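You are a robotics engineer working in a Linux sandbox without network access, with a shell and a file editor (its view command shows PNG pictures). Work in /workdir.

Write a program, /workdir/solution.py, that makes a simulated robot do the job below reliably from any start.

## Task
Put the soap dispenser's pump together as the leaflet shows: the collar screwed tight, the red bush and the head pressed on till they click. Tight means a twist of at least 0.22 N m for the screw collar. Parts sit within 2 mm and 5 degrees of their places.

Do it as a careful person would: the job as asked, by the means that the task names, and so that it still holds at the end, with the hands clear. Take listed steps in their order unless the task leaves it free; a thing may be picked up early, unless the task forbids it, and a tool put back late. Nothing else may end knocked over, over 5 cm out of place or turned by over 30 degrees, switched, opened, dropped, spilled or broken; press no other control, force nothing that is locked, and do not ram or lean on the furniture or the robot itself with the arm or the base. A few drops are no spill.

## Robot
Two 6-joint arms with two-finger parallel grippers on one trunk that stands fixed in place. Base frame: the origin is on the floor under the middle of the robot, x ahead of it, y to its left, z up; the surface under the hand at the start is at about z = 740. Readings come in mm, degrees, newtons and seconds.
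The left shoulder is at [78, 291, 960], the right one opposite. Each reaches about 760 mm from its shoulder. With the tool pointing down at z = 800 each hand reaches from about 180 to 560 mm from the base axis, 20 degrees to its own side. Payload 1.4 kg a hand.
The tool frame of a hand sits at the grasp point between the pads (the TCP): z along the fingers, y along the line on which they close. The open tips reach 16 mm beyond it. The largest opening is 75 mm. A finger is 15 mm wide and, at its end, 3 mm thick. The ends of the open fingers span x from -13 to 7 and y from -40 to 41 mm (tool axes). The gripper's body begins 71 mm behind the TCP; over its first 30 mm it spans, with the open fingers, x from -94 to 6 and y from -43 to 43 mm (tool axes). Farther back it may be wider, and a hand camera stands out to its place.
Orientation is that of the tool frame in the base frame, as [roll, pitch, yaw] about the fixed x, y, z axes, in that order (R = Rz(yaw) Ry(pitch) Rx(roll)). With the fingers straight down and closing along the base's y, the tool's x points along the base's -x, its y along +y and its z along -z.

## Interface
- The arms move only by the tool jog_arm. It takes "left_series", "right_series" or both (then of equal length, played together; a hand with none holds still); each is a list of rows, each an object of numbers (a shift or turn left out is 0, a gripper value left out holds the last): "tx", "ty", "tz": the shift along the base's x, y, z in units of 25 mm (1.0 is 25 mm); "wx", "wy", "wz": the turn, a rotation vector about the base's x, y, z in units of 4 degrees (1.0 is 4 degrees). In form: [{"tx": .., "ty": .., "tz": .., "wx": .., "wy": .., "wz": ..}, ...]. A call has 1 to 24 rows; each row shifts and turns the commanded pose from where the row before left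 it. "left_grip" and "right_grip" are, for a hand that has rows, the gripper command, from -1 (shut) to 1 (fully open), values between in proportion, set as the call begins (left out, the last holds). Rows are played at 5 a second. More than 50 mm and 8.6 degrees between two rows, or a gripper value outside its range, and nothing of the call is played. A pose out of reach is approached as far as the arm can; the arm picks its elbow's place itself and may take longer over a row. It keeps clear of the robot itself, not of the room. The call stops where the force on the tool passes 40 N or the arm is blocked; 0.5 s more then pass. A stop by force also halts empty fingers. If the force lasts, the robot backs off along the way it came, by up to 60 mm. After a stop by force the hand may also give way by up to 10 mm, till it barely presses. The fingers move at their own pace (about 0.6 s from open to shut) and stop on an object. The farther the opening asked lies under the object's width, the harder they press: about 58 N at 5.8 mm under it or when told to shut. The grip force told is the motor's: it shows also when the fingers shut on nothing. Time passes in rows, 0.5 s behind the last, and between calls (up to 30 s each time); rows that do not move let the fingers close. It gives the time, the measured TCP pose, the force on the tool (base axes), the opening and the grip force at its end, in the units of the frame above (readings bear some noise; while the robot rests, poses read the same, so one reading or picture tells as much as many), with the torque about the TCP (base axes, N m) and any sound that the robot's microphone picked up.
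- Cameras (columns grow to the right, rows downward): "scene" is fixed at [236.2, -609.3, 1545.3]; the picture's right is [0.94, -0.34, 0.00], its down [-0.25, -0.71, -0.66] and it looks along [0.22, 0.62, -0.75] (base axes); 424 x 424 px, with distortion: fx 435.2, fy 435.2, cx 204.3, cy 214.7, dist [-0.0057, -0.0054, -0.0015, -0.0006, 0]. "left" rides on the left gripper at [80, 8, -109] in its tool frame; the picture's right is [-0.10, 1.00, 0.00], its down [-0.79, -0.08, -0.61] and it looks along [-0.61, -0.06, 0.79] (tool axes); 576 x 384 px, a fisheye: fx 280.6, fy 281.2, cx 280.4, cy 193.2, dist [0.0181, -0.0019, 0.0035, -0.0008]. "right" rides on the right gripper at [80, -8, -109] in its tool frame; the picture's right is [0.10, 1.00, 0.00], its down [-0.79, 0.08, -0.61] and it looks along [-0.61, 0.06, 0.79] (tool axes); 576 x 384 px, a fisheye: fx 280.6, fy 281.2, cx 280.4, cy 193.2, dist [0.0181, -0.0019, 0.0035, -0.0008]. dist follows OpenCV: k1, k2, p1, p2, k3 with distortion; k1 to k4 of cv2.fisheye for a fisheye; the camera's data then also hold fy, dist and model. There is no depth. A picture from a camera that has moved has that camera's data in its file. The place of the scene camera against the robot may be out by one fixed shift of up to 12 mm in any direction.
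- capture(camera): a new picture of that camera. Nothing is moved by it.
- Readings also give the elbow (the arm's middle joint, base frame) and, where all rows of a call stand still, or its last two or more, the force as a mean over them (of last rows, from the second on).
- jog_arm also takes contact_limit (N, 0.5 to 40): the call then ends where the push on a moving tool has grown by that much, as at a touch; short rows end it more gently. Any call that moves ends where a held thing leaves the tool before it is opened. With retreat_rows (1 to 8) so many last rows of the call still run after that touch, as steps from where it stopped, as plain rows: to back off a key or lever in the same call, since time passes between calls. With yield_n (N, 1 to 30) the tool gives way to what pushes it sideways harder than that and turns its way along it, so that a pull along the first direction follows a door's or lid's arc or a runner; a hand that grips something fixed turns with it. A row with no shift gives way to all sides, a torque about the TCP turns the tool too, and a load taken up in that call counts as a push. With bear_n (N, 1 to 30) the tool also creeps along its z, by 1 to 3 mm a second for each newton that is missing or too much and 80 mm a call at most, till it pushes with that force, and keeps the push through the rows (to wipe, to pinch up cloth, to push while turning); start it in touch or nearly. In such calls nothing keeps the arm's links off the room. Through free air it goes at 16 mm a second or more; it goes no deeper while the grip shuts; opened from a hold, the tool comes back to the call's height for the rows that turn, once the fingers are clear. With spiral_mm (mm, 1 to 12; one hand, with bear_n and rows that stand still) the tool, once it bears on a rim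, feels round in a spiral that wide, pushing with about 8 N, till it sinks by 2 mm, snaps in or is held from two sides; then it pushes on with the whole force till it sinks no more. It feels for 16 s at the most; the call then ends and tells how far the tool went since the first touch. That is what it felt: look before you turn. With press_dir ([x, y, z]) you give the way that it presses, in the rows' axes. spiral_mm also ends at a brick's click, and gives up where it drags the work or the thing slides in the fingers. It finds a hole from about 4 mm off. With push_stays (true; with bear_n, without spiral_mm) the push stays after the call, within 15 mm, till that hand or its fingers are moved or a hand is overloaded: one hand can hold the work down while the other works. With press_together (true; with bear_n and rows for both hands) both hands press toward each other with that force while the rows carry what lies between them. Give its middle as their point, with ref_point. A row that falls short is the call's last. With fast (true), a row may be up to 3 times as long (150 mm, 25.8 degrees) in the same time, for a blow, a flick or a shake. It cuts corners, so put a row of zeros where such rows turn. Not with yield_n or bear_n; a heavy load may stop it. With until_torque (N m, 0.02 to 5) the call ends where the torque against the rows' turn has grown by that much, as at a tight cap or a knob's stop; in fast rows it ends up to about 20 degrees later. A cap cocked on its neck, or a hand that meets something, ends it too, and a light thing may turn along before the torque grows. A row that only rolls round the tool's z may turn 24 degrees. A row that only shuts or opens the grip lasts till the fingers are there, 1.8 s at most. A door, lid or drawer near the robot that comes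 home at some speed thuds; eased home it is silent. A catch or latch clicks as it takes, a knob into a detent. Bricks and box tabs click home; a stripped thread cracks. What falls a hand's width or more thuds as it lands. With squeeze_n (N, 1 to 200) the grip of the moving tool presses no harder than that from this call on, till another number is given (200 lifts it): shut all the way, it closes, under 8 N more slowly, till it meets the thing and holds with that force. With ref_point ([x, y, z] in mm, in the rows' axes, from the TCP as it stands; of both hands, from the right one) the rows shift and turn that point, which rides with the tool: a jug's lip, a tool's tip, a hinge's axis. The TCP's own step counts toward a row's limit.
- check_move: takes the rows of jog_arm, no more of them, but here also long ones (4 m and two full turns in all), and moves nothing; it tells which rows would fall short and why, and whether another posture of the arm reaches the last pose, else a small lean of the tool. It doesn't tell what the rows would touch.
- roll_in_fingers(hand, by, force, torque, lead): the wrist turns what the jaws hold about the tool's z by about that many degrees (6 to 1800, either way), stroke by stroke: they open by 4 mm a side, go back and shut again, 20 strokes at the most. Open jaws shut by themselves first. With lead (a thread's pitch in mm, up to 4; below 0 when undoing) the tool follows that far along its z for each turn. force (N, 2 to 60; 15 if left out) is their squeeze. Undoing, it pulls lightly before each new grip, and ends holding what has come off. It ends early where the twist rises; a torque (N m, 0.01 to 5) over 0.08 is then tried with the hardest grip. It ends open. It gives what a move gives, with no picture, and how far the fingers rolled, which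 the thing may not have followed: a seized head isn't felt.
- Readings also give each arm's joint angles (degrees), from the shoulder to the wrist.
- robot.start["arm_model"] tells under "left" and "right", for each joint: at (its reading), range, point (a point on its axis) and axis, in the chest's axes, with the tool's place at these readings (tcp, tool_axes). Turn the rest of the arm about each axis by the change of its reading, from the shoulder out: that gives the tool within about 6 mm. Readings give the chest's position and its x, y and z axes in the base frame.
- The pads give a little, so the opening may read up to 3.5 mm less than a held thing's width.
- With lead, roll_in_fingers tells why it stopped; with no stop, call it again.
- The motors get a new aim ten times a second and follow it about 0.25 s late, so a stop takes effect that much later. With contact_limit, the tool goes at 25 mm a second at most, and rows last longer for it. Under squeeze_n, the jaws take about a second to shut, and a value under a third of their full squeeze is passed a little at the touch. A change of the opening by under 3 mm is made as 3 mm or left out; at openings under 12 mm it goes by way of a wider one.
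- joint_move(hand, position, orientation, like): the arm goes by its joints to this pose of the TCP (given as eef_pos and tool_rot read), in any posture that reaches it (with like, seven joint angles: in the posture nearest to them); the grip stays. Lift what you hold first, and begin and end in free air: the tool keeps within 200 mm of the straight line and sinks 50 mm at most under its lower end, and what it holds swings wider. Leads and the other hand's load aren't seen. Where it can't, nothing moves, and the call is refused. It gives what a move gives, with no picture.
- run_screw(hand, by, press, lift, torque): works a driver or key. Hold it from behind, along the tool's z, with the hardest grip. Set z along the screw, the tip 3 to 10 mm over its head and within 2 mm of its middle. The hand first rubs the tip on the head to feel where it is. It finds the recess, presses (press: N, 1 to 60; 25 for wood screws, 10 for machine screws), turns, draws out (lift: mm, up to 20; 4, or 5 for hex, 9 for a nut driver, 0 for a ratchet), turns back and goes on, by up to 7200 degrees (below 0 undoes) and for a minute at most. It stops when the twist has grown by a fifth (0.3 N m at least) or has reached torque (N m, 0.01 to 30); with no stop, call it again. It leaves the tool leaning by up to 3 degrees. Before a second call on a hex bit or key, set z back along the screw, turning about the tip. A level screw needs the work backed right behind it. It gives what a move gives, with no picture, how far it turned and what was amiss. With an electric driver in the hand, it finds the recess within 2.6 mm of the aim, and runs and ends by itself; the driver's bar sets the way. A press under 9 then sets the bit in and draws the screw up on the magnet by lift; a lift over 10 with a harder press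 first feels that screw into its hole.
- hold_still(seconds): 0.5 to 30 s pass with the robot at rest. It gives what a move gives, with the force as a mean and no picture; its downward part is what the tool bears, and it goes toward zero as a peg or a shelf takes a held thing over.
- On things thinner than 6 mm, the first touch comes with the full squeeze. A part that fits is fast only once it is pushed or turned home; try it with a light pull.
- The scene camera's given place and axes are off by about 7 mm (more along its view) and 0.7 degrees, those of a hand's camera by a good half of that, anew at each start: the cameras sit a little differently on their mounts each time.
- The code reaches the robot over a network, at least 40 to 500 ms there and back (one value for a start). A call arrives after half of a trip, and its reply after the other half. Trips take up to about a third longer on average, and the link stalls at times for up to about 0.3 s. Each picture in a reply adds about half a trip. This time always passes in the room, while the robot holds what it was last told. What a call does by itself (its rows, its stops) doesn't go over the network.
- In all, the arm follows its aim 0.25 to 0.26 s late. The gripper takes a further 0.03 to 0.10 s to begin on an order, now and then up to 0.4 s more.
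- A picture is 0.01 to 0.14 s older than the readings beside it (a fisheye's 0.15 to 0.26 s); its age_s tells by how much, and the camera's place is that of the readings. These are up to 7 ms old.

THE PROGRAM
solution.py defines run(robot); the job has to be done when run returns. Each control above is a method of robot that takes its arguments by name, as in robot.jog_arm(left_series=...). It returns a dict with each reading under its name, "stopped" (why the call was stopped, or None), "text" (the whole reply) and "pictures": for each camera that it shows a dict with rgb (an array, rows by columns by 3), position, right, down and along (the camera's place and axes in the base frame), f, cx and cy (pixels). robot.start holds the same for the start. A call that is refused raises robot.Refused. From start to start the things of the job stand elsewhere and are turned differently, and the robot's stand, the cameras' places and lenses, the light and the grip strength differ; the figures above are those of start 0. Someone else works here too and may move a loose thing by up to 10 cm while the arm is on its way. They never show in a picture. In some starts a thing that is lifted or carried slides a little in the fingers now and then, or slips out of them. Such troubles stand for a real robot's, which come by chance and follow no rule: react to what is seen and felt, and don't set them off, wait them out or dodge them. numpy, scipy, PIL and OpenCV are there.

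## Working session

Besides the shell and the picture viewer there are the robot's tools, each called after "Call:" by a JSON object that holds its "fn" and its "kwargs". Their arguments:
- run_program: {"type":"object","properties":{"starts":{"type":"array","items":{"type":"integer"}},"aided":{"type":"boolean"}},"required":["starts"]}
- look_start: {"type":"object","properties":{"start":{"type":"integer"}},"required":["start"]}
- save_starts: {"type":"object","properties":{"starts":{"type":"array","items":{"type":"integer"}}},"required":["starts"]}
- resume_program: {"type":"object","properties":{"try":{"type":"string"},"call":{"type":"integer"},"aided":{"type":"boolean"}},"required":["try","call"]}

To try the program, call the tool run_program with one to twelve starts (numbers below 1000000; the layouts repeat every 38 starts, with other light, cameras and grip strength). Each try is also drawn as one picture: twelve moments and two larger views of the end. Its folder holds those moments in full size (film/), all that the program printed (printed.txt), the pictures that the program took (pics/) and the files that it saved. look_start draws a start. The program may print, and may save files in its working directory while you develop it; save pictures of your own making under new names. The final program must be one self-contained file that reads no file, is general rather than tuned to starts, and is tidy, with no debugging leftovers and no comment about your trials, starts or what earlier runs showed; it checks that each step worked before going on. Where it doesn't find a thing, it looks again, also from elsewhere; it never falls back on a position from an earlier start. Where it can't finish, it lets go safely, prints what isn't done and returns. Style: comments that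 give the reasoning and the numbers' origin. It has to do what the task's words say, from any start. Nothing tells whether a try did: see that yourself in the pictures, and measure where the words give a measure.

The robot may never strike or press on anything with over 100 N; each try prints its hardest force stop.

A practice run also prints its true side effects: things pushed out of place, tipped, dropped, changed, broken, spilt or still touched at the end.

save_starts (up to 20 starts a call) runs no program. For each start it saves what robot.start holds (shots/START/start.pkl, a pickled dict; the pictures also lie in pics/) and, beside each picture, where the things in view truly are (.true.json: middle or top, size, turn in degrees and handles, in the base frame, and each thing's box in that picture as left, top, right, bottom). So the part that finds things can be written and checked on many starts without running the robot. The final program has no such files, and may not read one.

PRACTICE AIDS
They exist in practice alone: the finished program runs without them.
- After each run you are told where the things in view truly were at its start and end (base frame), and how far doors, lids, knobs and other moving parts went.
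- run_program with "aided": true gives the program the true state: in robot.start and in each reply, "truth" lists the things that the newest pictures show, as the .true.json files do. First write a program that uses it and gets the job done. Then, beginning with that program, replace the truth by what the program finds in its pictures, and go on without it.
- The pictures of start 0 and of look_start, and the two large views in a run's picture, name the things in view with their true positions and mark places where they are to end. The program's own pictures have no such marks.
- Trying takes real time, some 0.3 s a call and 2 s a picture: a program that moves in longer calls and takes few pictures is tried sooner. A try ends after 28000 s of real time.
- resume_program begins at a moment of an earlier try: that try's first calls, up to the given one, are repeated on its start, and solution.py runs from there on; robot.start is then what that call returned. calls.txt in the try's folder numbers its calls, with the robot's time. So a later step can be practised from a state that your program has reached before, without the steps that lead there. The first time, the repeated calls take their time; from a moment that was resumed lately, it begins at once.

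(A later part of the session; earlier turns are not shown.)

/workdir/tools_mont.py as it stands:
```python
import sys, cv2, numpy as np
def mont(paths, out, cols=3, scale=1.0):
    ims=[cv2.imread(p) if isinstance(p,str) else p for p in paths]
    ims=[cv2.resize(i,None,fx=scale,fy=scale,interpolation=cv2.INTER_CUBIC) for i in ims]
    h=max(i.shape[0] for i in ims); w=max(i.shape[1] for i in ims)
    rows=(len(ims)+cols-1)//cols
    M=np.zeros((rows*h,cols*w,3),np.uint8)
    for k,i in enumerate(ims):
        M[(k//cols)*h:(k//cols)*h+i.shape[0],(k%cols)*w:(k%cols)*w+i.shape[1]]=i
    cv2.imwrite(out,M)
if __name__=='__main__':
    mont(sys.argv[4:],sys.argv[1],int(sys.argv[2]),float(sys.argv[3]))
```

```bash
cd /workdir && cat lg.sh; grep -n "CHECKPOINT" runs/050_start12/log.txt; awk '/CHECKPOINT ball/,/TROUBLE .*piston is not/' runs/050_start12/log.txt | cut -c1-170 | head -150
```

```text
#!/bin/bash
# lg.sh run start frompattern
sed -n "/$3/,\$p" /workdir/runs/$1*_start$2/log.txt | grep -v "share 0.00\|fit long\|fit short" | sed 's/\[ */[/; s/  */ /g' | awk '/look #/{printf "\n%s%s", $2, substr($3,1,1); next} /^ still/{printf " still %s %s %s m%s;",$2,$5,$7,$9; next} /^ fit/{printf " %s %s %s s%s;", $2,$3,$5,$7; next} {printf "\n%s", $0}' | grep -v "^ *File\|^ *[~^]" | cut -c1-${4:-200}; echo
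130:CHECKPOINT bottle call 26 real 142 cpu 34
182:CHECKPOINT ring call 53 real 202 cpu 46
263:CHECKPOINT barrel call 116 real 293 cpu 61
370:CHECKPOINT tube call 171 real 391 cpu 79
520:CHECKPOINT ball call 251 real 489 cpu 95
669:CHECKPOINT spring call 316 real 559 cpu 107
747:CHECKPOINT piston call 366 real 622 cpu 115
830:CHECKPOINT bush call 414 real 669 cpu 122
996:CHECKPOINT bottle call 493 real 795 cpu 138
CHECKPOINT ball call 251 real 489 cpu 95
   look #92 left call 252
      fit bottle 91 share 1.06 surprise 0.7 [-0.58 -0.16  0.42 -0.16  0.24 -0.16]
      fit ball 50 share 0.00 surprise 2.7 [ 0.31  1.53  2.41 -0.91  0.21  0.58]
      fit ball* 50 share 0.00 surprise 2.5 [ 0.29  1.54  2.58 -0.78  0.16  0.51]
      fit ball* 50 share 0.00 surprise 1.7 [ 0.04  1.57  4.24 -0.18  0.01  0.2 ]
   look #93 right call 253
      fit bottle 193 share 0.98 surprise 1.0 [-0.22 -1.11  0.76 -0.34  0.49 -0.17]
      fit ball 12 share 0.00 surprise 0.6 [ 0.3  -0.1   0.67  0.03  0.13 -0.1 ]
   seated ball [False, None] [  0.84   1.13 161.8 ] tilt 0.2
   look #94 left call 254
      fit barrel 204 share 0.95 surprise 1.7 [-0.75 -0.53  1.7  -0.43  0.46 -0.14]
      fit bottle 91 share 1.02 surprise 0.6 [-0.56 -0.22  0.19 -0.18  0.23 -0.13]
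   peer ball 0.58 5.6602874 5.1252327 37.883793
SEATED ball False
      bottle  belief [350.23  -2.43 812.91] tilt 0.2 sd [1.09 1.05 0.37] truth [358.0, -3.0, 811.0] 0 [740.0, 882.0]
   look #95 left call 256
      fit long 239 share 0.96 surprise 1.9 [-0.42 -1.45 -0.85  0.14 -0.03 -0.19]
      fit short 369 share 0.91 surprise 1.4 [ 0.1   0.42  0.2   0.24  0.04 -0.01]
      fit bottle 186 share 0.96 surprise 1.2 [ 2.08 -3.93 -3.55  0.03  0.31  0.4 ]
   look #96 left call 258
      fit long 0 share 0.00 surprise inf [0. 0. 0. 0. 0. 0.]
      fit short 353 share 0.89 surprise 2.4 [ 1.45  0.51  0.73  0.32  0.08 -0.06]
      fit bottle 49 share 1.06 surprise 0.6 [ 0.64 -1.1  -0.67  0.52  0.25  0.02]
   look #97 left call 260
      fit long 15 share 0.68 surprise 0.9 [-0.2   1.41  0.39  0.07 -0.01  0.03]
      fit long* 15 share 0.76 surprise 0.6 [-0.05  0.59  0.07  0.02  0.   -0.67]
      fit long* 15 share 0.76 surprise 0.2 [-0.13 -0.35 -0.07  0.   -0.   -1.06]
      fit short 343 share 0.94 surprise 2.4 [-0.43  0.94  0.35  0.18  0.22 -0.27]
      fit bottle 156 share 0.94 surprise 0.7 [ 0.32 -7.87 -4.37  0.65 -0.01 -0.01]
   look #98 left call 262
      fit long 253 share 0.95 surprise 1.7 [-0.75 -1.49 -0.87  0.02 -0.01 -0.11]
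      fit short 446 share 0.94 surprise 1.3 [0.09 0.28 0.04 0.19 0.01 0.02]
      fit bottle 144 share 0.97 surprise 0.9 [ 0.56 -3.51 -3.4   0.02  0.21  0.3 ]
   look #99 left call 264
      fit long 310 share 0.93 surprise 1.8 [-0.79 -0.68 -0.64  0.13  0.08 -0.16]
      fit short 477 share 0.93 surprise 1.5 [0.08 0.22 0.07 0.19 0.09 0.02]
      fit bottle 260 share 0.89 surprise 1.0 [ 0.18 -1.14 -0.72 -0.36  0.16  0.45]
   look #100 left call 266
      fit long 81 share 0.83 surprise 2.1 [ 0.46 -2.65 -1.01 -0.08  0.08 -0.24]
      fit short 367 share 0.91 surprise 2.2 [-0.22  0.15 -0.03  0.25 -0.09  0.09]
      fit bottle 238 share 0.90 surprise 0.7 [ 0.42 -0.93 -1.32 -0.12  0.2   0.34]
   look #101 right call 270
      fit long 361 share 0.96 surprise 4.3 [ 0.07 -0.76  0.08  0.53 -0.1   0.13]
      fit long* 361 share 0.96 surprise 3.7 [ 0.03 -1.64  0.96  0.63  0.03  0.28]
      fit short 267 share 0.96 surprise 2.0 [-0.44 -1.71 -0.69 -0.03 -0.    0.01]
      fit bottle 196 share 0.95 surprise 0.8 [-0.86 -0.49  0.38 -0.15  0.29 -0.15]
   look #102 right call 272
      fit long 151 share 0.97 surprise 3.6 [-1.79 -0.86  0.23  0.33  0.31 -0.1 ]
      fit short 119 share 0.97 surprise 0.7 [-0.09 -0.18 -0.11  0.03  0.02 -0.05]
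      fit bottle 99 share 1.02 surprise 0.9 [-0.03  1.01 -1.29 -0.66  0.48 -0.06]
   look #103 right call 274
      fit long 525 share 0.95 surprise 3.1 [-0.31  1.21  0.17  0.54 -0.05  0.01]
      fit short 111 share 0.96 surprise 1.0 [ 0.25  0.6  -0.11 -0.03  0.02 -0.04]
      fit bottle 164 share 0.98 surprise 0.8 [-0.3   1.36 -1.27 -0.59  0.08 -0.01]
   look #104 right call 276
      fit long 502 share 0.95 surprise 1.4 [-0.23  0.43  0.43  0.2  -0.02  0.14]
      fit short 301 share 0.97 surprise 2.1 [-0.1  -0.93 -0.55 -0.02 -0.18 -0.06]
      fit bottle 184 share 0.99 surprise 0.8 [-0.1   1.11 -2.42 -0.72  0.19 -0.06]
   look #105 right call 278
      fit long 518 share 0.94 surprise 1.3 [-0.06 -0.04 -0.28  0.07  0.12 -0.13]
      fit short 298 share 0.87 surprise 2.8 [ 0.74  0.33 -0.48 -0.09  0.01 -0.3 ]
      fit bottle 253 share 0.85 surprise 0.7 [-0.28 -0.39  0.02 -0.06  0.15 -0.14]
   look #106 right call 280
      fit long 295 share 0.89 surprise 1.8 [ 0.91 -1.48 -0.25 -0.05 -0.12 -0.08]
      fit short 99 share 0.88 surprise 1.1 [-0.11 -0.55 -0.44 -0.05 -0.03  0.02]
      fit bottle 210 share 0.86 surprise 0.5 [-0.6  -0.38  1.19  0.2  -0.   -0.13]
      try ball [593.   321.   739.91] 0.39 0.0 -> 0.0 0.76 0.51
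   search ball 0.76 [593.05 321.14 739.96] 0.0
   look #107 left call 282
      fit long 0 share 0.00 surprise inf [0. 0. 0. 0. 0. 0.]
      fit short 128 share 0.77 surprise 5.8 [ 0.71 -1.32  0.38 -0.64 -0.25 -0.65]
      fit short* 128 share 0.95 surprise 7.7 [ 0.18 -6.16  3.06 -0.49 -0.41 -1.99]
      fit short* 127 share 0.95 surprise 5.4 [ 0.03 -7.05  3.03 -0.64 -0.33 -2.32]
      fit bottle 0 share 0.00 surprise inf [0. 0. 0. 0. 0. 0.]
   look #108 left call 284
      fit long 133 share 0.96 surprise 2.8 [ 0.13 -0.03  0.15 -0.23 -0.34  0.1 ]
      fit short 479 share 0.81 surprise 2.5 [-0.84  0.13  0.69 -0.08  0.16 -0.07]
      fit bottle 0 share 0.00 surprise inf [0. 0. 0. 0. 0. 0.]
      try ball [593.05 321.14 739.91] 0.34 0.0 -> 0.0 0.88 0.58
   locate ball 2 0.88
   look #108 left call 284
      fit ball 36 share 1.00 surprise 0.3 [ 0.07  0.03 -0.46 -0.    0.    0.01]
      ball    belief [592.73 320.78 745.84] tilt 0.0 sd [1.25 0.84 0.48] truth [598.0, 323.0, 746.0] 4 [740.0, 752.0]
grasp ball left cost 3.6 opening 26 pitch 25
   look #109 left call 287
      fit ball 28 share 1.00 surprise 0.9 [-0.06  0.14 -0.91  0.01  0.09  0.02]
      fit long 0 share 0.00 surprise inf [0. 0. 0. 0. 0. 0.]
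      fit short 423 share 0.81 surprise 3.8 [ 0.42 -1.21  1.03 -0.16 -0.21 -0.22]
      fit bottle 0 share 0.00 surprise inf [0. 0. 0. 0. 0. 0.]
   look #110 left call 289
      fit ball 32 share 1.00 surprise 1.0 [ 0.22 -0.51 -0.69 -0.01  0.05 -0.04]
      fit long 0 share 0.00 surprise inf [0. 0. 0. 0. 0. 0.]
      fit short 383 share 0.72 surprise 3.4 [ 0.04 -0.68  0.37 -0.17 -0.18 -0.27]
      fit short* 386 share 0.79 surprise 3.3 [ 0.4  -1.13  0.55 -0.24 -0.35 -0.64]
      fit short* 385 share 0.79 surprise 2.1 [ 0.58 -1.14  0.55 -0.33 -0.41 -0.72]
      fit bottle 0 share 0.00 surprise inf [0. 0. 0. 0. 0. 0.]
   look #111 left call 291
      fit ball 34 share 1.00 surprise 0.8 [ 0.41 -0.38 -0.22 -0.01 -0.01  0.02]
   at grip True [-0.75 -0.17 -0.32 -0.21  0.14  0.41]
   shut 10.5 19.1
   look #112 left call 295
      fit ball 29 share 1.00 surprise 1.6 [ 0.41 -0.36  0.1  -0.27 -0.   -0.  ]
   in hand ball lean 25 tips 1.0 opening 10.5 [ 4.43 -0.21 17.44]
   look #113 right call 297
      fit bottle 94 share 0.95 surprise 1.7 [ 1.25  2.04  0.75  0.05 -0.31  0.13]
   look #114 left call 299
      still ball 30 share 1.00 was 1.00 moved 0.15
   look #115 right call 300
      fit ball 0 share 0.00 surprise inf [ 0.67  0.21  0.92  0.03 -0.12 -0.01]
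   in hand ball lean 25 tips 1.0 opening 10.5 [ 4.43 -0.21 17.44]
   look #116 left call 302
      still ball 31 share 0.87 was 1.00 moved 0.09
      fit barrel 216 share 0.95 surprise 1.2 [-0.11  1.38 -0.    0.37 -0.19 -0.13]
   look #117 right call 303
      fit ball 0 share 0.00 surprise inf [-0.26  0.42  1.05  0.06  0.02  0.  ]
      fit barrel 133 share 0.98 surprise 2.1 [-2.65 -0.06  1.17  0.22  0.98 -0.07]
   look #118 left call 307
      still ball 31 share 0.90 was 1.00 moved 0.08
      fit barrel 203 share 0.92 surprise 1.2 [-0.42  0.02  0.23  0.25  0.05  0.01]
   look #119 right call 308
      fit ball 0 share 0.00 surprise inf [0. 0. 0. 0. 0. 0.]
      fit barrel 131 share 0.95 surprise 1.5 [ 0.25  0.08  0.02  0.26  0.67 -0.04]
   lined up 0.6 [ 0.82 -0.41  5.25] tilt 0.6
   in [ 0.82 -0.41  1.25] [ 1.8 -2.8  0.8]
   look #120 right call 309
      fit ball 0 share 0.00 surprise inf [0. 0. 0. 0. 0. 0.]
   look #121 right call 312
      fit bottle 108 share 0.93 surprise 1.6 [ 1.33  0.04  0.   -0.73  0.19  0.19]
      fit ball 24 share 0.00 surprise 2.9 [-0.82 -0.54 -4.    0.05 -0.49  0.5 ]
      fit ball* 24 share 0.00 surprise 2.8 [-0.87 -0.54 -4.14  0.03 -0.45  0.47]
      fit ball* 24 share 0.00 surprise 1.7 [-1.15 -0.27 -4.66 -0.08 -0.19  0.21]
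   look #122 left call 313
      fit bottle 266 share 0.89 surprise 1.0 [ 0.34 -0.34  0.25  0.12 -0.03  1.2 ]
      fit ball 32 share 0.00 surprise 2.3 [-0.07 -1.39  1.69  0.77  0.01 -0.07]
      fit ball* 31 share 0.00 surprise 3.9 [-1.21 -0.09 -6.17  0.05 -0.46  0.44]
      fit ball* 31 share 0.00 surprise 3.2 [-0.87  2.74 -7.15 -0.33 -0.16  0.13]
   seated ball [False, False] [  0.78   0.92 161.8 ] tilt 0.2
   look #123 right call 316
      fit barrel 238 share 0.56 surprise 4.5 [ 2.75  0.16  0.21  0.05 -0.27  0.06]
      fit barrel* 239 share 0.56 surprise 3.3 [0.5  1.03 0.74 0.65 1.41 0.07]
      fit barrel* 234 share 0.96 surprise 6.6 [ 9.51 -1.92  4.57 -0.41 -1.63  0.01]
      fit bottle 147 share 0.34 surprise 8.2 [ 6.42 12.41 -1.12  4.52 -1.69  0.22]
      fit bottle* 206 share 0.69 surprise 5.5 [ 8.45  9.78  5.71  2.52 -0.83  0.05]
      fit bottle* 209 share 0.67 surprise 2.7 [ 8.37 10.9   6.17  3.15 -0.71  0.01]
   peer ball 0.01 10.324094 6.0350175 36.708282
SEATED ball True
      ball    belief [358.64   3.03 837.13] tilt 0.4 sd [1.29 1.19 0.62] truth [359.0, -2.0, 835.0] 15 [827.0, 843.0]
      bottle  belief [357.22   2.35 813.14] tilt 0.4 sd [1.22 1.23 0.37] truth [358.0, -3.0, 811.0] 0 [740.0, 882.0]
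CHECKPOINT spring call 316 real 559 cpu 107
```

```bash
cd /workdir && awk '/CHECKPOINT piston/,/CHECKPOINT bottle call 493/' runs/050_start12/log.txt | grep -v "fit long\|fit short" | sed 's/  */ /g' | cut -c1-150 | head -150
```

```text
CHECKPOINT piston call 366 real 622 cpu 115
 look #141 right call 369
 fit bottle 0 share 0.00 surprise inf [0. 0. 0. 0. 0. 0.]
 look #142 right call 371
 fit bottle 0 share 0.00 surprise inf [0. 0. 0. 0. 0. 0.]
 try piston [ 582.99 -351.69 752. ] 0.32 0.0 -> 1.0 0.83 0.43
 try piston [ 674.55 -374.08 740. ] 0.24 0.0 -> 0.0 0.00 0.00
 try piston [591.2 2.24 748.19] 0.32 87.0 -> 87.0 0.00 0.00
 locate piston 2 0.83
 look #142 right call 371
 fit piston 173 share 0.91 surprise 1.9 [ 3.46 -1.77 -1.49 0.68 1.08 -0.02]
 piston belief [ 586.09 -354.52 785.65] tilt 1.7 sd [1.09 0.98 0.46] truth [589.0, -353.0, 785.0] 0 [752.0, 819.0]
grasp piston right cost 3.5 opening 23 pitch 25
 look #143 right call 374
 fit piston 151 share 0.70 surprise 1.9 [-0.69 -1.5 -0.83 -0.42 -0.37 -0.06]
 fit piston* 146 share 0.88 surprise 4.1 [-4.19 -1.47 -3.58 -0.4 0.46 0.1 ]
 fit piston* 147 share 0.88 surprise 2.3 [-4.43 -1.55 -3.41 -0.51 0.39 1.29]
 fit bottle 0 share 0.00 surprise inf [0. 0. 0. 0. 0. 0.]
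 look #144 right call 376
 fit piston 169 share 0.84 surprise 1.4 [-0.19 -0.14 0.06 -0.38 -0.54 0.35]
 fit bottle 0 share 0.00 surprise inf [0. 0. 0. 0. 0. 0.]
 look #145 right call 378
 fit piston 185 share 0.86 surprise 1.3 [-0.79 0.03 0.69 -0.28 -0.31 0.24]
 at grip True [ 0.48 0. 0.48 0.09 -0.12 1.3 ]
 shut 8.4 34.4
 look #146 right call 387
 fit piston 186 share 0.84 surprise 1.3 [ 0.83 0.47 -0.57 0.27 0.59 0.23]
 in hand piston lean 25 tips 52.9 opening 8.4 [27.39 0.49 64. ]
 look #147 left call 389
 fit bottle 93 share 0.95 surprise 1.1 [-0.12 -1.61 -0.03 0.04 0.42 0.03]
 look #148 right call 391
 still piston 182 share 0.75 was 0.84 moved 0.13
 look #149 left call 392
 fit piston 128 share 0.95 surprise 1.5 [-0.18 0.58 -0.64 0.46 -0.74 -0.34]
 in hand piston lean 24 tips 53.0 opening 8.4 [27.18 0.52 64.14]
 look #150 right call 394
 still piston 185 share 0.78 was 0.84 moved 0.23
 fit barrel 172 share 0.91 surprise 2.6 [-2.56 -0.37 -0.99 -0.07 1.18 -0.19]
 look #151 left call 395
 fit piston 123 share 0.96 surprise 1.4 [ 0.03 -1.46 0.18 0.77 -0.18 0.04]
 fit barrel 136 share 0.96 surprise 2.2 [-0.22 5.56 1.66 1.07 -0.01 -0.05]
 look #152 right call 398
 still piston 183 share 0.79 was 0.84 moved 0.30
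 fit barrel 141 share 0.80 surprise 1.1 [ 0.9 -0.12 -1.6 -0.12 0.2 0.03]
 look #153 left call 399
 fit piston 124 share 0.98 surprise 2.6 [-1.11 -4. -0.09 0.1 -0.16 -0.12]
 fit barrel 135 share 0.96 surprise 2.4 [ 0.04 6.23 1.57 1.3 -0.09 -0.05]
 look #154 right call 405
 still piston 186 share 0.79 was 0.84 moved 0.23
 fit barrel 174 share 0.91 surprise 2.2 [-0.42 0.79 0.41 0.1 0.09 -0.02]
 look #155 left call 406
 fit piston 123 share 0.98 surprise 1.5 [-0.25 -2.11 0.19 0.36 -0.14 -0. ]
 fit barrel 134 share 0.97 surprise 2.5 [-0.12 5.89 1.68 1.2 0.03 -0.01]
 lined up 0.7 [1.54 0.55 5.31] tilt 0.4
 dipped [-0.51 -1.68 -4.7 ] [-2.7 -3.8 -1. ]
 lower [-0.72 -1.6 -3.58] [2.5 1.7 0.9]
 lower [-1.07 -2.27 -2.66] [2.1 3.2 0.5]
 in [-1.07 -2.27 -2.66] [2.1 3.2 0.5]
 look #156 left call 410
 fit piston 48 share 0.94 surprise 1.2 [ 0.34 -0.52 0.1 0.12 0.03 0.05]
 look #157 left call 413
 fit bottle 100 share 0.96 surprise 2.0 [ 1.34 -1.27 0.28 0.1 0.31 0.08]
 fit piston 68 share 0.92 surprise 2.1 [-1.28 0.6 -2.18 0.69 0.47 -0.03]
 look #158 right call 414
 fit bottle 173 share 0.73 surprise 0.9 [ 0.54 -0.29 0.55 -0.13 -0.02 -0.01]
 fit bottle* 173 share 0.71 surprise 0.5 [ 0.62 -0.17 0.66 -0.06 -0.04 0.04]
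 fit bottle* 188 share 0.80 surprise 1.8 [ 3.58 5.72 -0.58 3.18 -1.69 -1.18]
 fit piston 88 share 0.88 surprise 1.9 [-2.15 -0.82 1.44 -0.4 -0.16 -0.5 ]
 seated piston [True, True] [ 0.63 -0.51 130.91] tilt 0.5
SEATED piston True
 piston belief [351.34 -4.76 907.1 ] tilt 0.5 sd [1.16 1.02 0.55] truth [358.0, -5.0, 903.0] 0 [870.0, 937.0]
 bottle belief [350.79 -3.24 813.69] tilt 0.7 sd [1.2 1.3 0.41] truth [358.0, -3.0, 811.0] 0 [740.0, 882.0]
CHECKPOINT bush call 414 real 669 cpu 122
 look #159 left call 417
 fit bottle 171 share 0.81 surprise 2.6 [-3.43 2.15 -0.03 0.7 1.13 -2.21]
 look #160 left call 419
 fit bottle 81 share 0.97 surprise 0.4 [-0.08 -0.27 0.23 -0.17 0.13 0.05]
 try bush [444.71 18.9 740. ] 0.57 0.0 -> 1.0 0.94 0.62
 try bush [442.69 10.92 746.32] 0.41 60.0 -> 64.0 0.63 0.42
 try bush [450.24 10.6 750.6 ] 0.40 90.0 -> 70.0 0.71 0.46
 try bush [442.82 22.16 758.37] 0.42 150.0 -> 144.0 0.45 0.36
 try bush [448.21 15.39 755.1 ] 0.41 180.0 -> 176.0 0.63 0.45
 locate bush 2 0.94
 look #160 left call 419
 fit bush 146 share 0.98 surprise 0.9 [ 0.23 -0.2 0.41 0.02 0.22 0.11]
 bush belief [445.57 18.17 747.57] tilt 0.0 sd [0.76 0.79 0.45] truth [454.0, 19.0, 747.0] 0 [740.0, 755.0]
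grasp bush right cost 2.8 opening 35 pitch 15
 look #161 right call 423
 fit bush 116 share 0.97 surprise 1.5 [-0.11 1.49 0.22 -0.28 0.17 0.18]
 fit bottle 221 share 0.74 surprise 2.0 [-0.48 -0.08 -2.94 -1.27 -0.46 -0.26]
 fit bottle* 225 share 0.72 surprise 1.9 [-0.45 -0.05 -3.03 -1.29 -0.48 -0.16]
 fit bottle* 220 share 0.85 surprise 0.8 [-0.34 -0.44 -0.86 -0.68 -0.01 0.18]
 look #162 right call 425
 fit bush 129 share 0.96 surprise 1.6 [ 0.11 1.22 -0.82 -0.11 -0.02 0.41]
 fit bottle 203 share 0.73 surprise 1.4 [-0.29 -0.05 -1.48 -1.05 -0.4 1.43]
 fit bottle* 203 share 0.69 surprise 1.5 [-0.49 -0.32 -1.47 -1.21 -0.29 -2.88]
 fit bottle* 208 share 0.75 surprise 0.7 [-0.17 0.07 -0.85 -0.65 -0.25 1.28]
 look #163 right call 427
 fit bush 141 share 0.91 surprise 2.9 [-0.35 1.39 -0.44 0.11 0.2 -0.42]
 at grip True [ 0.66 0.15 -0.2 0.62 0.33 0.17]
 shut 20.4 27.5
 look #164 right call 432
 fit bush 130 share 0.81 surprise 1.1 [-0. -0.1 -0.12 -0.85 -0.45 0.03]
 in hand bush lean 16 tips 7.2 opening 20.4 [ 5.78 -0.11 23.06]
 look #165 left call 434
 fit bottle 132 share 0.90 surprise 1.0 [ 0.73 0.96 0.7 0.27 -0.06 -0.11]
 look #166 right call 436
 still bush 134 share 0.68 was 0.81 moved 0.18
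 look #167 left call 437
 fit bush 39 share 0.77 surprise 0.5 [-0.06 -0.04 -0.14 0.42 0.4 -0.01]
 in hand bush lean 15 tips 7.2 opening 20.4 [ 5.78 -0.08 23.05]
 look #168 right call 439
 still bush 138 share 0.70 was 0.81 moved 0.23
 fit piston 80 share 0.82 surprise 1.2 [-0.11 0.15 0.33 0.19 -0.87 -0.1 ]
 look #169 left call 440
 fit bush 36 share 0.67 surprise 1.2 [-0. 0.46 0.14 0.47 0.52 0.02]
 fit bush* 36 share 0.70 surprise 0.8 [ 0.09 0.52 0.09 0.71 0.56 -0. ]
 fit bush* 35 share 0.68 surprise 0.6 [ 0.08 0.58 -0.11 1.67 1.04 -0.08]
 fit piston 55 share 0.90 surprise 1.0 [-0.41 0.12 -0.26 0.25 0.34 0.01]
 look #170 right call 442
 still bush 135 share 0.70 was 0.81 moved 0.16
 fit piston 74 share 0.76 surprise 1.8 [ 0.2 0.47 -0.28 0.17 -0.62 -0.1 ]
 look #171 left call 443
 fit bush 35 share 0.75 surprise 1.3 [-0.06 0.34 0.45 0.49 0.42 0. ]
 fit bush* 35 share 0.72 surprise 0.8 [ 0.03 0.57 0.55 1.04 0.24 -0.01]
 fit bush* 34 share 0.74 surprise 0.6 [ 0.05 0.69 0.44 2.12 0.76 -0.01]
 fit piston 53 share 0.92 surprise 0.4 [ 0.06 -0.07 -0.23 0.06 -0.08 -0.02]
 lined up 0.6 [0.9 0.52 4.61] tilt 0.3
 dipped [ 0.83 0.46 -6.19] [-2.8 -3.4 -2.3]
 lower [ 1.85 -0.02 -1.97] [3.2 2.4 0.8]
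 lower [ 1.14 1.13 -0.88] [1.6 2.6 0.9]
 lower [-0.31 -0.46 -3.56] [1.9 2.5 0. ]
 in hand bush lean 15 tips 7.2 opening 20.4 [ 5.64 -0.04 23.07]
 look #172 right call 449
 still bush 109 share 0.80 was 0.81 moved 0.23
 fit barrel 207 share 0.86 surprise 2.3 [-1.74 -1.03 1.77 -0.63 -0.1 0.56]
 look #173 left call 450
 fit bush 32 share 0.59 surprise 0.7 [ 0.19 -0.13 -0.53 0.27 0.34 0.01]
 fit bush* 33 share 0.59 surprise 0.6 [ 0.18 -0.08 -0.56 0.41 0.46 0. ]
 fit bush* 29 share 0.82 surprise 3.4 [ 1.59 -3.34 -2.42 -12.66 -3.45 0.07]
 fit barrel 103 share 0.96 surprise 3.1 [-0.84 5.72 3.73 1.26 0.08 0.22]
 look #174 right call 454
 still bush 93 share 0.66 was 0.81 moved 0.22
 fit barrel 175 share 0.97 surprise 6.9 [ 1.21 2.72 1.37 -1.01 1.11 0.85]
 fit barrel* 173 share 0.97 surprise 5.0 [ 0.65 1.92 1.68 -1.58 1.32 0.36]
 fit barrel* 175 share 0.98 surprise 2.4 [ 0.47 1.53 1.76 -1.88 1.41 0.11]
 look #175 left call 455
 fit bush 33 share 0.76 surprise 2.4 [ 2.16 -1.9 -0.95 -4.39 -3.41 0.01]
 fit barrel 116 share 0.89 surprise 4.1 [ 1.92 8.02 1.69 1.87 0.26 -1.05]
 fit barrel* 116 share 0.91 surprise 3.8 [ 1.72 7.91 1.54 1.95 0.45 -0.68]
```

```bash
cd /workdir && awk '/look #175 left/,/CHECKPOINT bottle call 493/' runs/050_start12/log.txt | grep -v "fit long\|fit short" | sed 's/  */ /g' | cut -c1-150 | head -110; ls runs/050_start12; cat ovm.py | head -30
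```

```text
 look #175 left call 455
 fit bush 33 share 0.76 surprise 2.4 [ 2.16 -1.9 -0.95 -4.39 -3.41 0.01]
 fit barrel 116 share 0.89 surprise 4.1 [ 1.92 8.02 1.69 1.87 0.26 -1.05]
 fit barrel* 116 share 0.91 surprise 3.8 [ 1.72 7.91 1.54 1.95 0.45 -0.68]
 look #176 right call 462
 still bush 90 share 0.67 was 0.81 moved 0.30
 fit barrel 174 share 0.40 surprise 5.3 [-2.65 -2.34 4.29 -2.15 2.02 0.21]
 fit barrel* 129 share 0.66 surprise 6.4 [ 0.57 0.34 1.66 -4.03 2.64 1.52]
 fit barrel* 136 share 0.95 surprise 5.7 [ 4.82 9.03 2.57 1.81 -1.07 1.02]
 look #177 left call 463
 fit bush 38 share 0.56 surprise 0.7 [ 1.15 -0.75 -0.65 -0.72 -0.31 -0. ]
 fit bush* 39 share 0.56 surprise 2.0 [ 2.45 -1.17 -0.26 -2.15 -3.34 -0.08]
 fit bush* 37 share 0.71 surprise 4.4 [ 5.72 -1.78 0.81 -3.91 -16.67 -1.57]
 fit barrel 103 share 0.60 surprise 1.4 [-0.52 1.07 1.72 -0.61 0.34 -0.08]
 fit barrel* 108 share 0.65 surprise 1.8 [-0.73 -1.05 1.56 -1.79 0.7 -0.07]
 fit barrel* 117 share 0.86 surprise 5.0 [ 2.12 10.47 4.3 2.06 1.89 -0.06]
 lined up 0.7 [0.75 0.18 5.41] tilt 0.1
 dipped [1.03 0.61 1.53] [ 0.1 -1.5 1.7]
 dipped [2.64 1.46 1.11] [ 1.2 -0.2 3.1]
 look #178 right call 467
 still bush 89 share 0.71 was 0.81 moved 0.31
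 fit barrel 147 share 0.89 surprise 6.1 [ 2.4 6.76 2.21 1.61 -1.38 1.69]
 fit barrel* 147 share 0.90 surprise 5.7 [ 2.55 6.83 2.18 1.65 -1.42 1.63]
 fit barrel* 147 share 0.89 surprise 4.1 [ 2.21 7.24 2.26 1.99 -1.21 0.83]
 look #179 left call 468
 fit bush 35 share 0.63 surprise 0.9 [ 1.41 -0.93 -0.51 -0.79 -0.83 -0.02]
 fit bush* 34 share 0.64 surprise 0.9 [ 1.37 -1.07 -0.3 -0.77 -1.47 -0.07]
 fit bush* 38 share 0.88 surprise 4.5 [ 5.07 -2.58 1.12 -7.02 -14.82 -0.73]
 fit barrel 110 share 0.72 surprise 3.2 [-0.55 0.65 2.94 -2.53 0.39 -0.16]
 fit barrel* 108 share 0.77 surprise 2.5 [-0.34 0.1 2.21 -2.51 0.62 0.09]
 fit barrel* 110 share 0.83 surprise 3.6 [2.12 7.63 0.71 3.14 0.45 0.06]
 look #180 right call 472
 still bush 67 share 0.64 was 0.81 moved 0.13
 fit barrel 127 share 0.87 surprise 7.0 [ 4.47 5.53 6.12 -0.33 -2.05 0.63]
 fit barrel* 129 share 0.87 surprise 6.1 [ 4.39 5.78 6.03 -0.12 -1.89 0.91]
 fit barrel* 128 share 0.90 surprise 4.1 [ 4.55 5.89 6.2 0.13 -2.09 0.83]
 look #181 left call 473
 fit bush 34 share 0.50 surprise 0.9 [ 0.44 -0.09 -0.31 -0.52 -0.43 0.02]
 fit bush* 31 share 0.60 surprise 1.7 [ 1.33 -1. -0.2 -3.54 -0.86 0.53]
 fit bush* 30 share 0.71 surprise 2.5 [-0.23 2.78 3.86 11.37 1.73 -2.06]
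 fit barrel 94 share 0.49 surprise 2.1 [-0.84 4.97 0.87 3.01 0.54 0.1 ]
 fit barrel* 98 share 0.60 surprise 2.6 [-1.63 4.52 0.6 3.31 1.77 0.38]
 fit barrel* 126 share 0.76 surprise 4.8 [-1.43 11.07 11.48 -1.92 3.27 0.42]
TROUBLE ('bush',) the barrel is not to be seen in its place
 look #182 right call 477
 still bush 133 share 0.62 was 0.81 moved 0.26
 in hand bush lean 29 tips 6.1 opening 20.4 [ 7.82 -3.49 24. ]
 look #183 left call 479
 fit bottle 55 share 0.65 surprise 4.9 [ 4.42 4.78 -0.73 0.39 -0.88 -0.14]
 fit bottle* 56 share 0.75 surprise 3.6 [ 7.01 1.06 -0.78 -1.7 -1.73 0.21]
 look #184 right call 481
 still bush 135 share 0.70 was 0.81 moved 0.32
 look #185 left call 482
 fit bush 107 share 0.58 surprise 6.5 [-1.32 0.71 2.89 7.16 0.63 -0.13]
 fit bush* 107 share 0.64 surprise 4.7 [-0.95 0.88 3.05 9.68 0.01 -1.85]
 fit bush* 109 share 0.73 surprise 3.2 [-1.57 1.73 3.46 15.77 0.9 -3.14]
 in hand bush lean 29 tips 6.2 opening 20.4 [ 7.78 -3.51 24.11]
 look #186 right call 484
 still bush 135 share 0.70 was 0.81 moved 0.28
 fit piston 97 share 0.49 surprise 4.4 [-2.89 -0.15 -2.29 -0.35 -0.58 -0.27]
 fit piston* 92 share 0.48 surprise 3.6 [-2.32 -0.71 -2.84 -0.74 -0.34 -0.15]
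 fit piston* 93 share 0.51 surprise 1.9 [-2.37 -0.17 -3.44 0.1 -0.22 -0.07]
 look #187 left call 485
 fit bush 62 share 0.68 surprise 8.3 [-2.82 1. 4.07 8.69 -0.65 -0.22]
 fit bush* 70 share 0.71 surprise 6.2 [-2.62 1.22 4.28 12.78 -1.95 -2.66]
 fit bush* 72 share 0.78 surprise 3.0 [-2.35 2.12 4.3 14.44 0.39 -2.91]
 fit piston 91 share 0.11 surprise 3.9 [-1.47 0.44 0.79 0.17 -0.15 -0.9 ]
 fit piston* 92 share 0.14 surprise 3.3 [-1.42 1. 0.98 0.74 -0.17 -0.59]
 fit piston* 119 share 0.16 surprise 3.0 [ 1.25 2.09 8.69 1.2 -0.03 0.07]
TROUBLE ('bush',) the piston is not to be seen in its place
 look #188 right call 489
 still bush 128 share 0.71 was 0.81 moved 0.25
 in hand bush lean 29 tips 6.2 opening 20.4 [ 7.78 -3.51 24.11]
 look #189 left call 490
 fit bottle 88 share 0.82 surprise 5.4 [-10.1 2.2 4.36 -0.46 0.65 0.24]
 fit bottle* 67 share 1.00 surprise 2.4 [-4.46 -2.2 1.2 -0.35 0.18 0.14]
 fit bottle* 60 share 1.00 surprise 0.8 [-3.67 -2.85 0.47 -0.2 0.26 0.24]
TROUBLE ('bush',) the bottle is not where it was
CHECKPOINT bottle call 493 real 795 cpu 138
calls.txt
ck_ball.pkl
ck_barrel.pkl
ck_bottle.pkl
ck_bush.pkl
ck_piston.pkl
ck_ring.pkl
ck_spring.pkl
ck_tube.pkl
film
film.png
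forces.txt
log.txt
ov
pics
printed.txt
solution.py
import sys,glob
from tools_mont import mont
d=sorted(glob.glob('/workdir/runs/%s*/ov'%sys.argv[1]))[-1]; a,b=int(sys.argv[2]),int(sys.argv[3])
fs=[f for f in sorted(glob.glob(d+'/*.jpg')) if a<=int(f[-7:-4])<=b]
mont(fs,'/workdir/tmp/m.png',int(sys.argv[4]) if len(sys.argv)>4 else 4,float(sys.argv[5]) if len(sys.argv)>5 else .8)
```

```bash
cd /workdir && cat tmp/z1.py; python3 ovm.py 050_start12 170 181 4 0.7
```

```text
"z1.py run name N... : picture N with the outline of name as believed before (red) and after (green) the look"
import sys,pickle,glob,cv2,json,re,numpy as np
sys.path.insert(0,'/workdir')
import tools_dev; from tools_dev import show; tools_dev.load(globals())
from PIL import Image
def shot(run,n):
    L=open('/workdir/runs/%s/log.txt'%run).read(); m=re.search(r'look #%d (\w+) call (\d+)'%n,L)
    f=sorted(glob.glob('/workdir/runs/%s/pics/*.png'%run),key=lambda f:int(f.split('/')[-1].split('_')[0]))[n+2][:-4]; d=pickle.load(open('/workdir/runs/%s/ov/%03d.pkl'%(run,n),'rb'))
    pic=json.load(open(f+'.json')); pic['rgb']=np.array(Image.open(f+'.png').convert('RGB'))
    return View(pic,d['grey']),d
if __name__=='__main__':
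    run,name=sys.argv[1:3]; ims=[]
    for n in map(int,sys.argv[3:]):
        v,d=shot(run,n); p=pickle.load(open('/workdir/runs/%s/ov/%03d.pkl'%(run,n-1),'rb')); back=inverse(d['camera'])
        side=min(SIDES,key=lambda s:norm(p['tools'][s][0][:3,3]-p['things'][name][:3,3]))
        before=d['tools'][side][0]@inverse(p['tools'][side][0])@p['things'][name]
        hands=[(gripper(o),back@T) for T,o in d['tools'].values()]; marks=[]
        for T,c in ((before,(255,0,255)),(d['things'][name],(0,255,0))):
            o=Outline(v,SHAPES[name],back@T,hands,1.5); marks.append((o.project(back@T)[0],c))
        im=show(v,marks,520,crop=22); ims.append(cv2.copyMakeBorder(im,0,524-im.shape[0],0,524-im.shape[1],0))
    cv2.imwrite('/workdir/tmp/m.png',np.vstack([np.hstack((ims+[0*ims[0]]*3)[k:k+3]) for k in range(0,len(ims),3)]))
```

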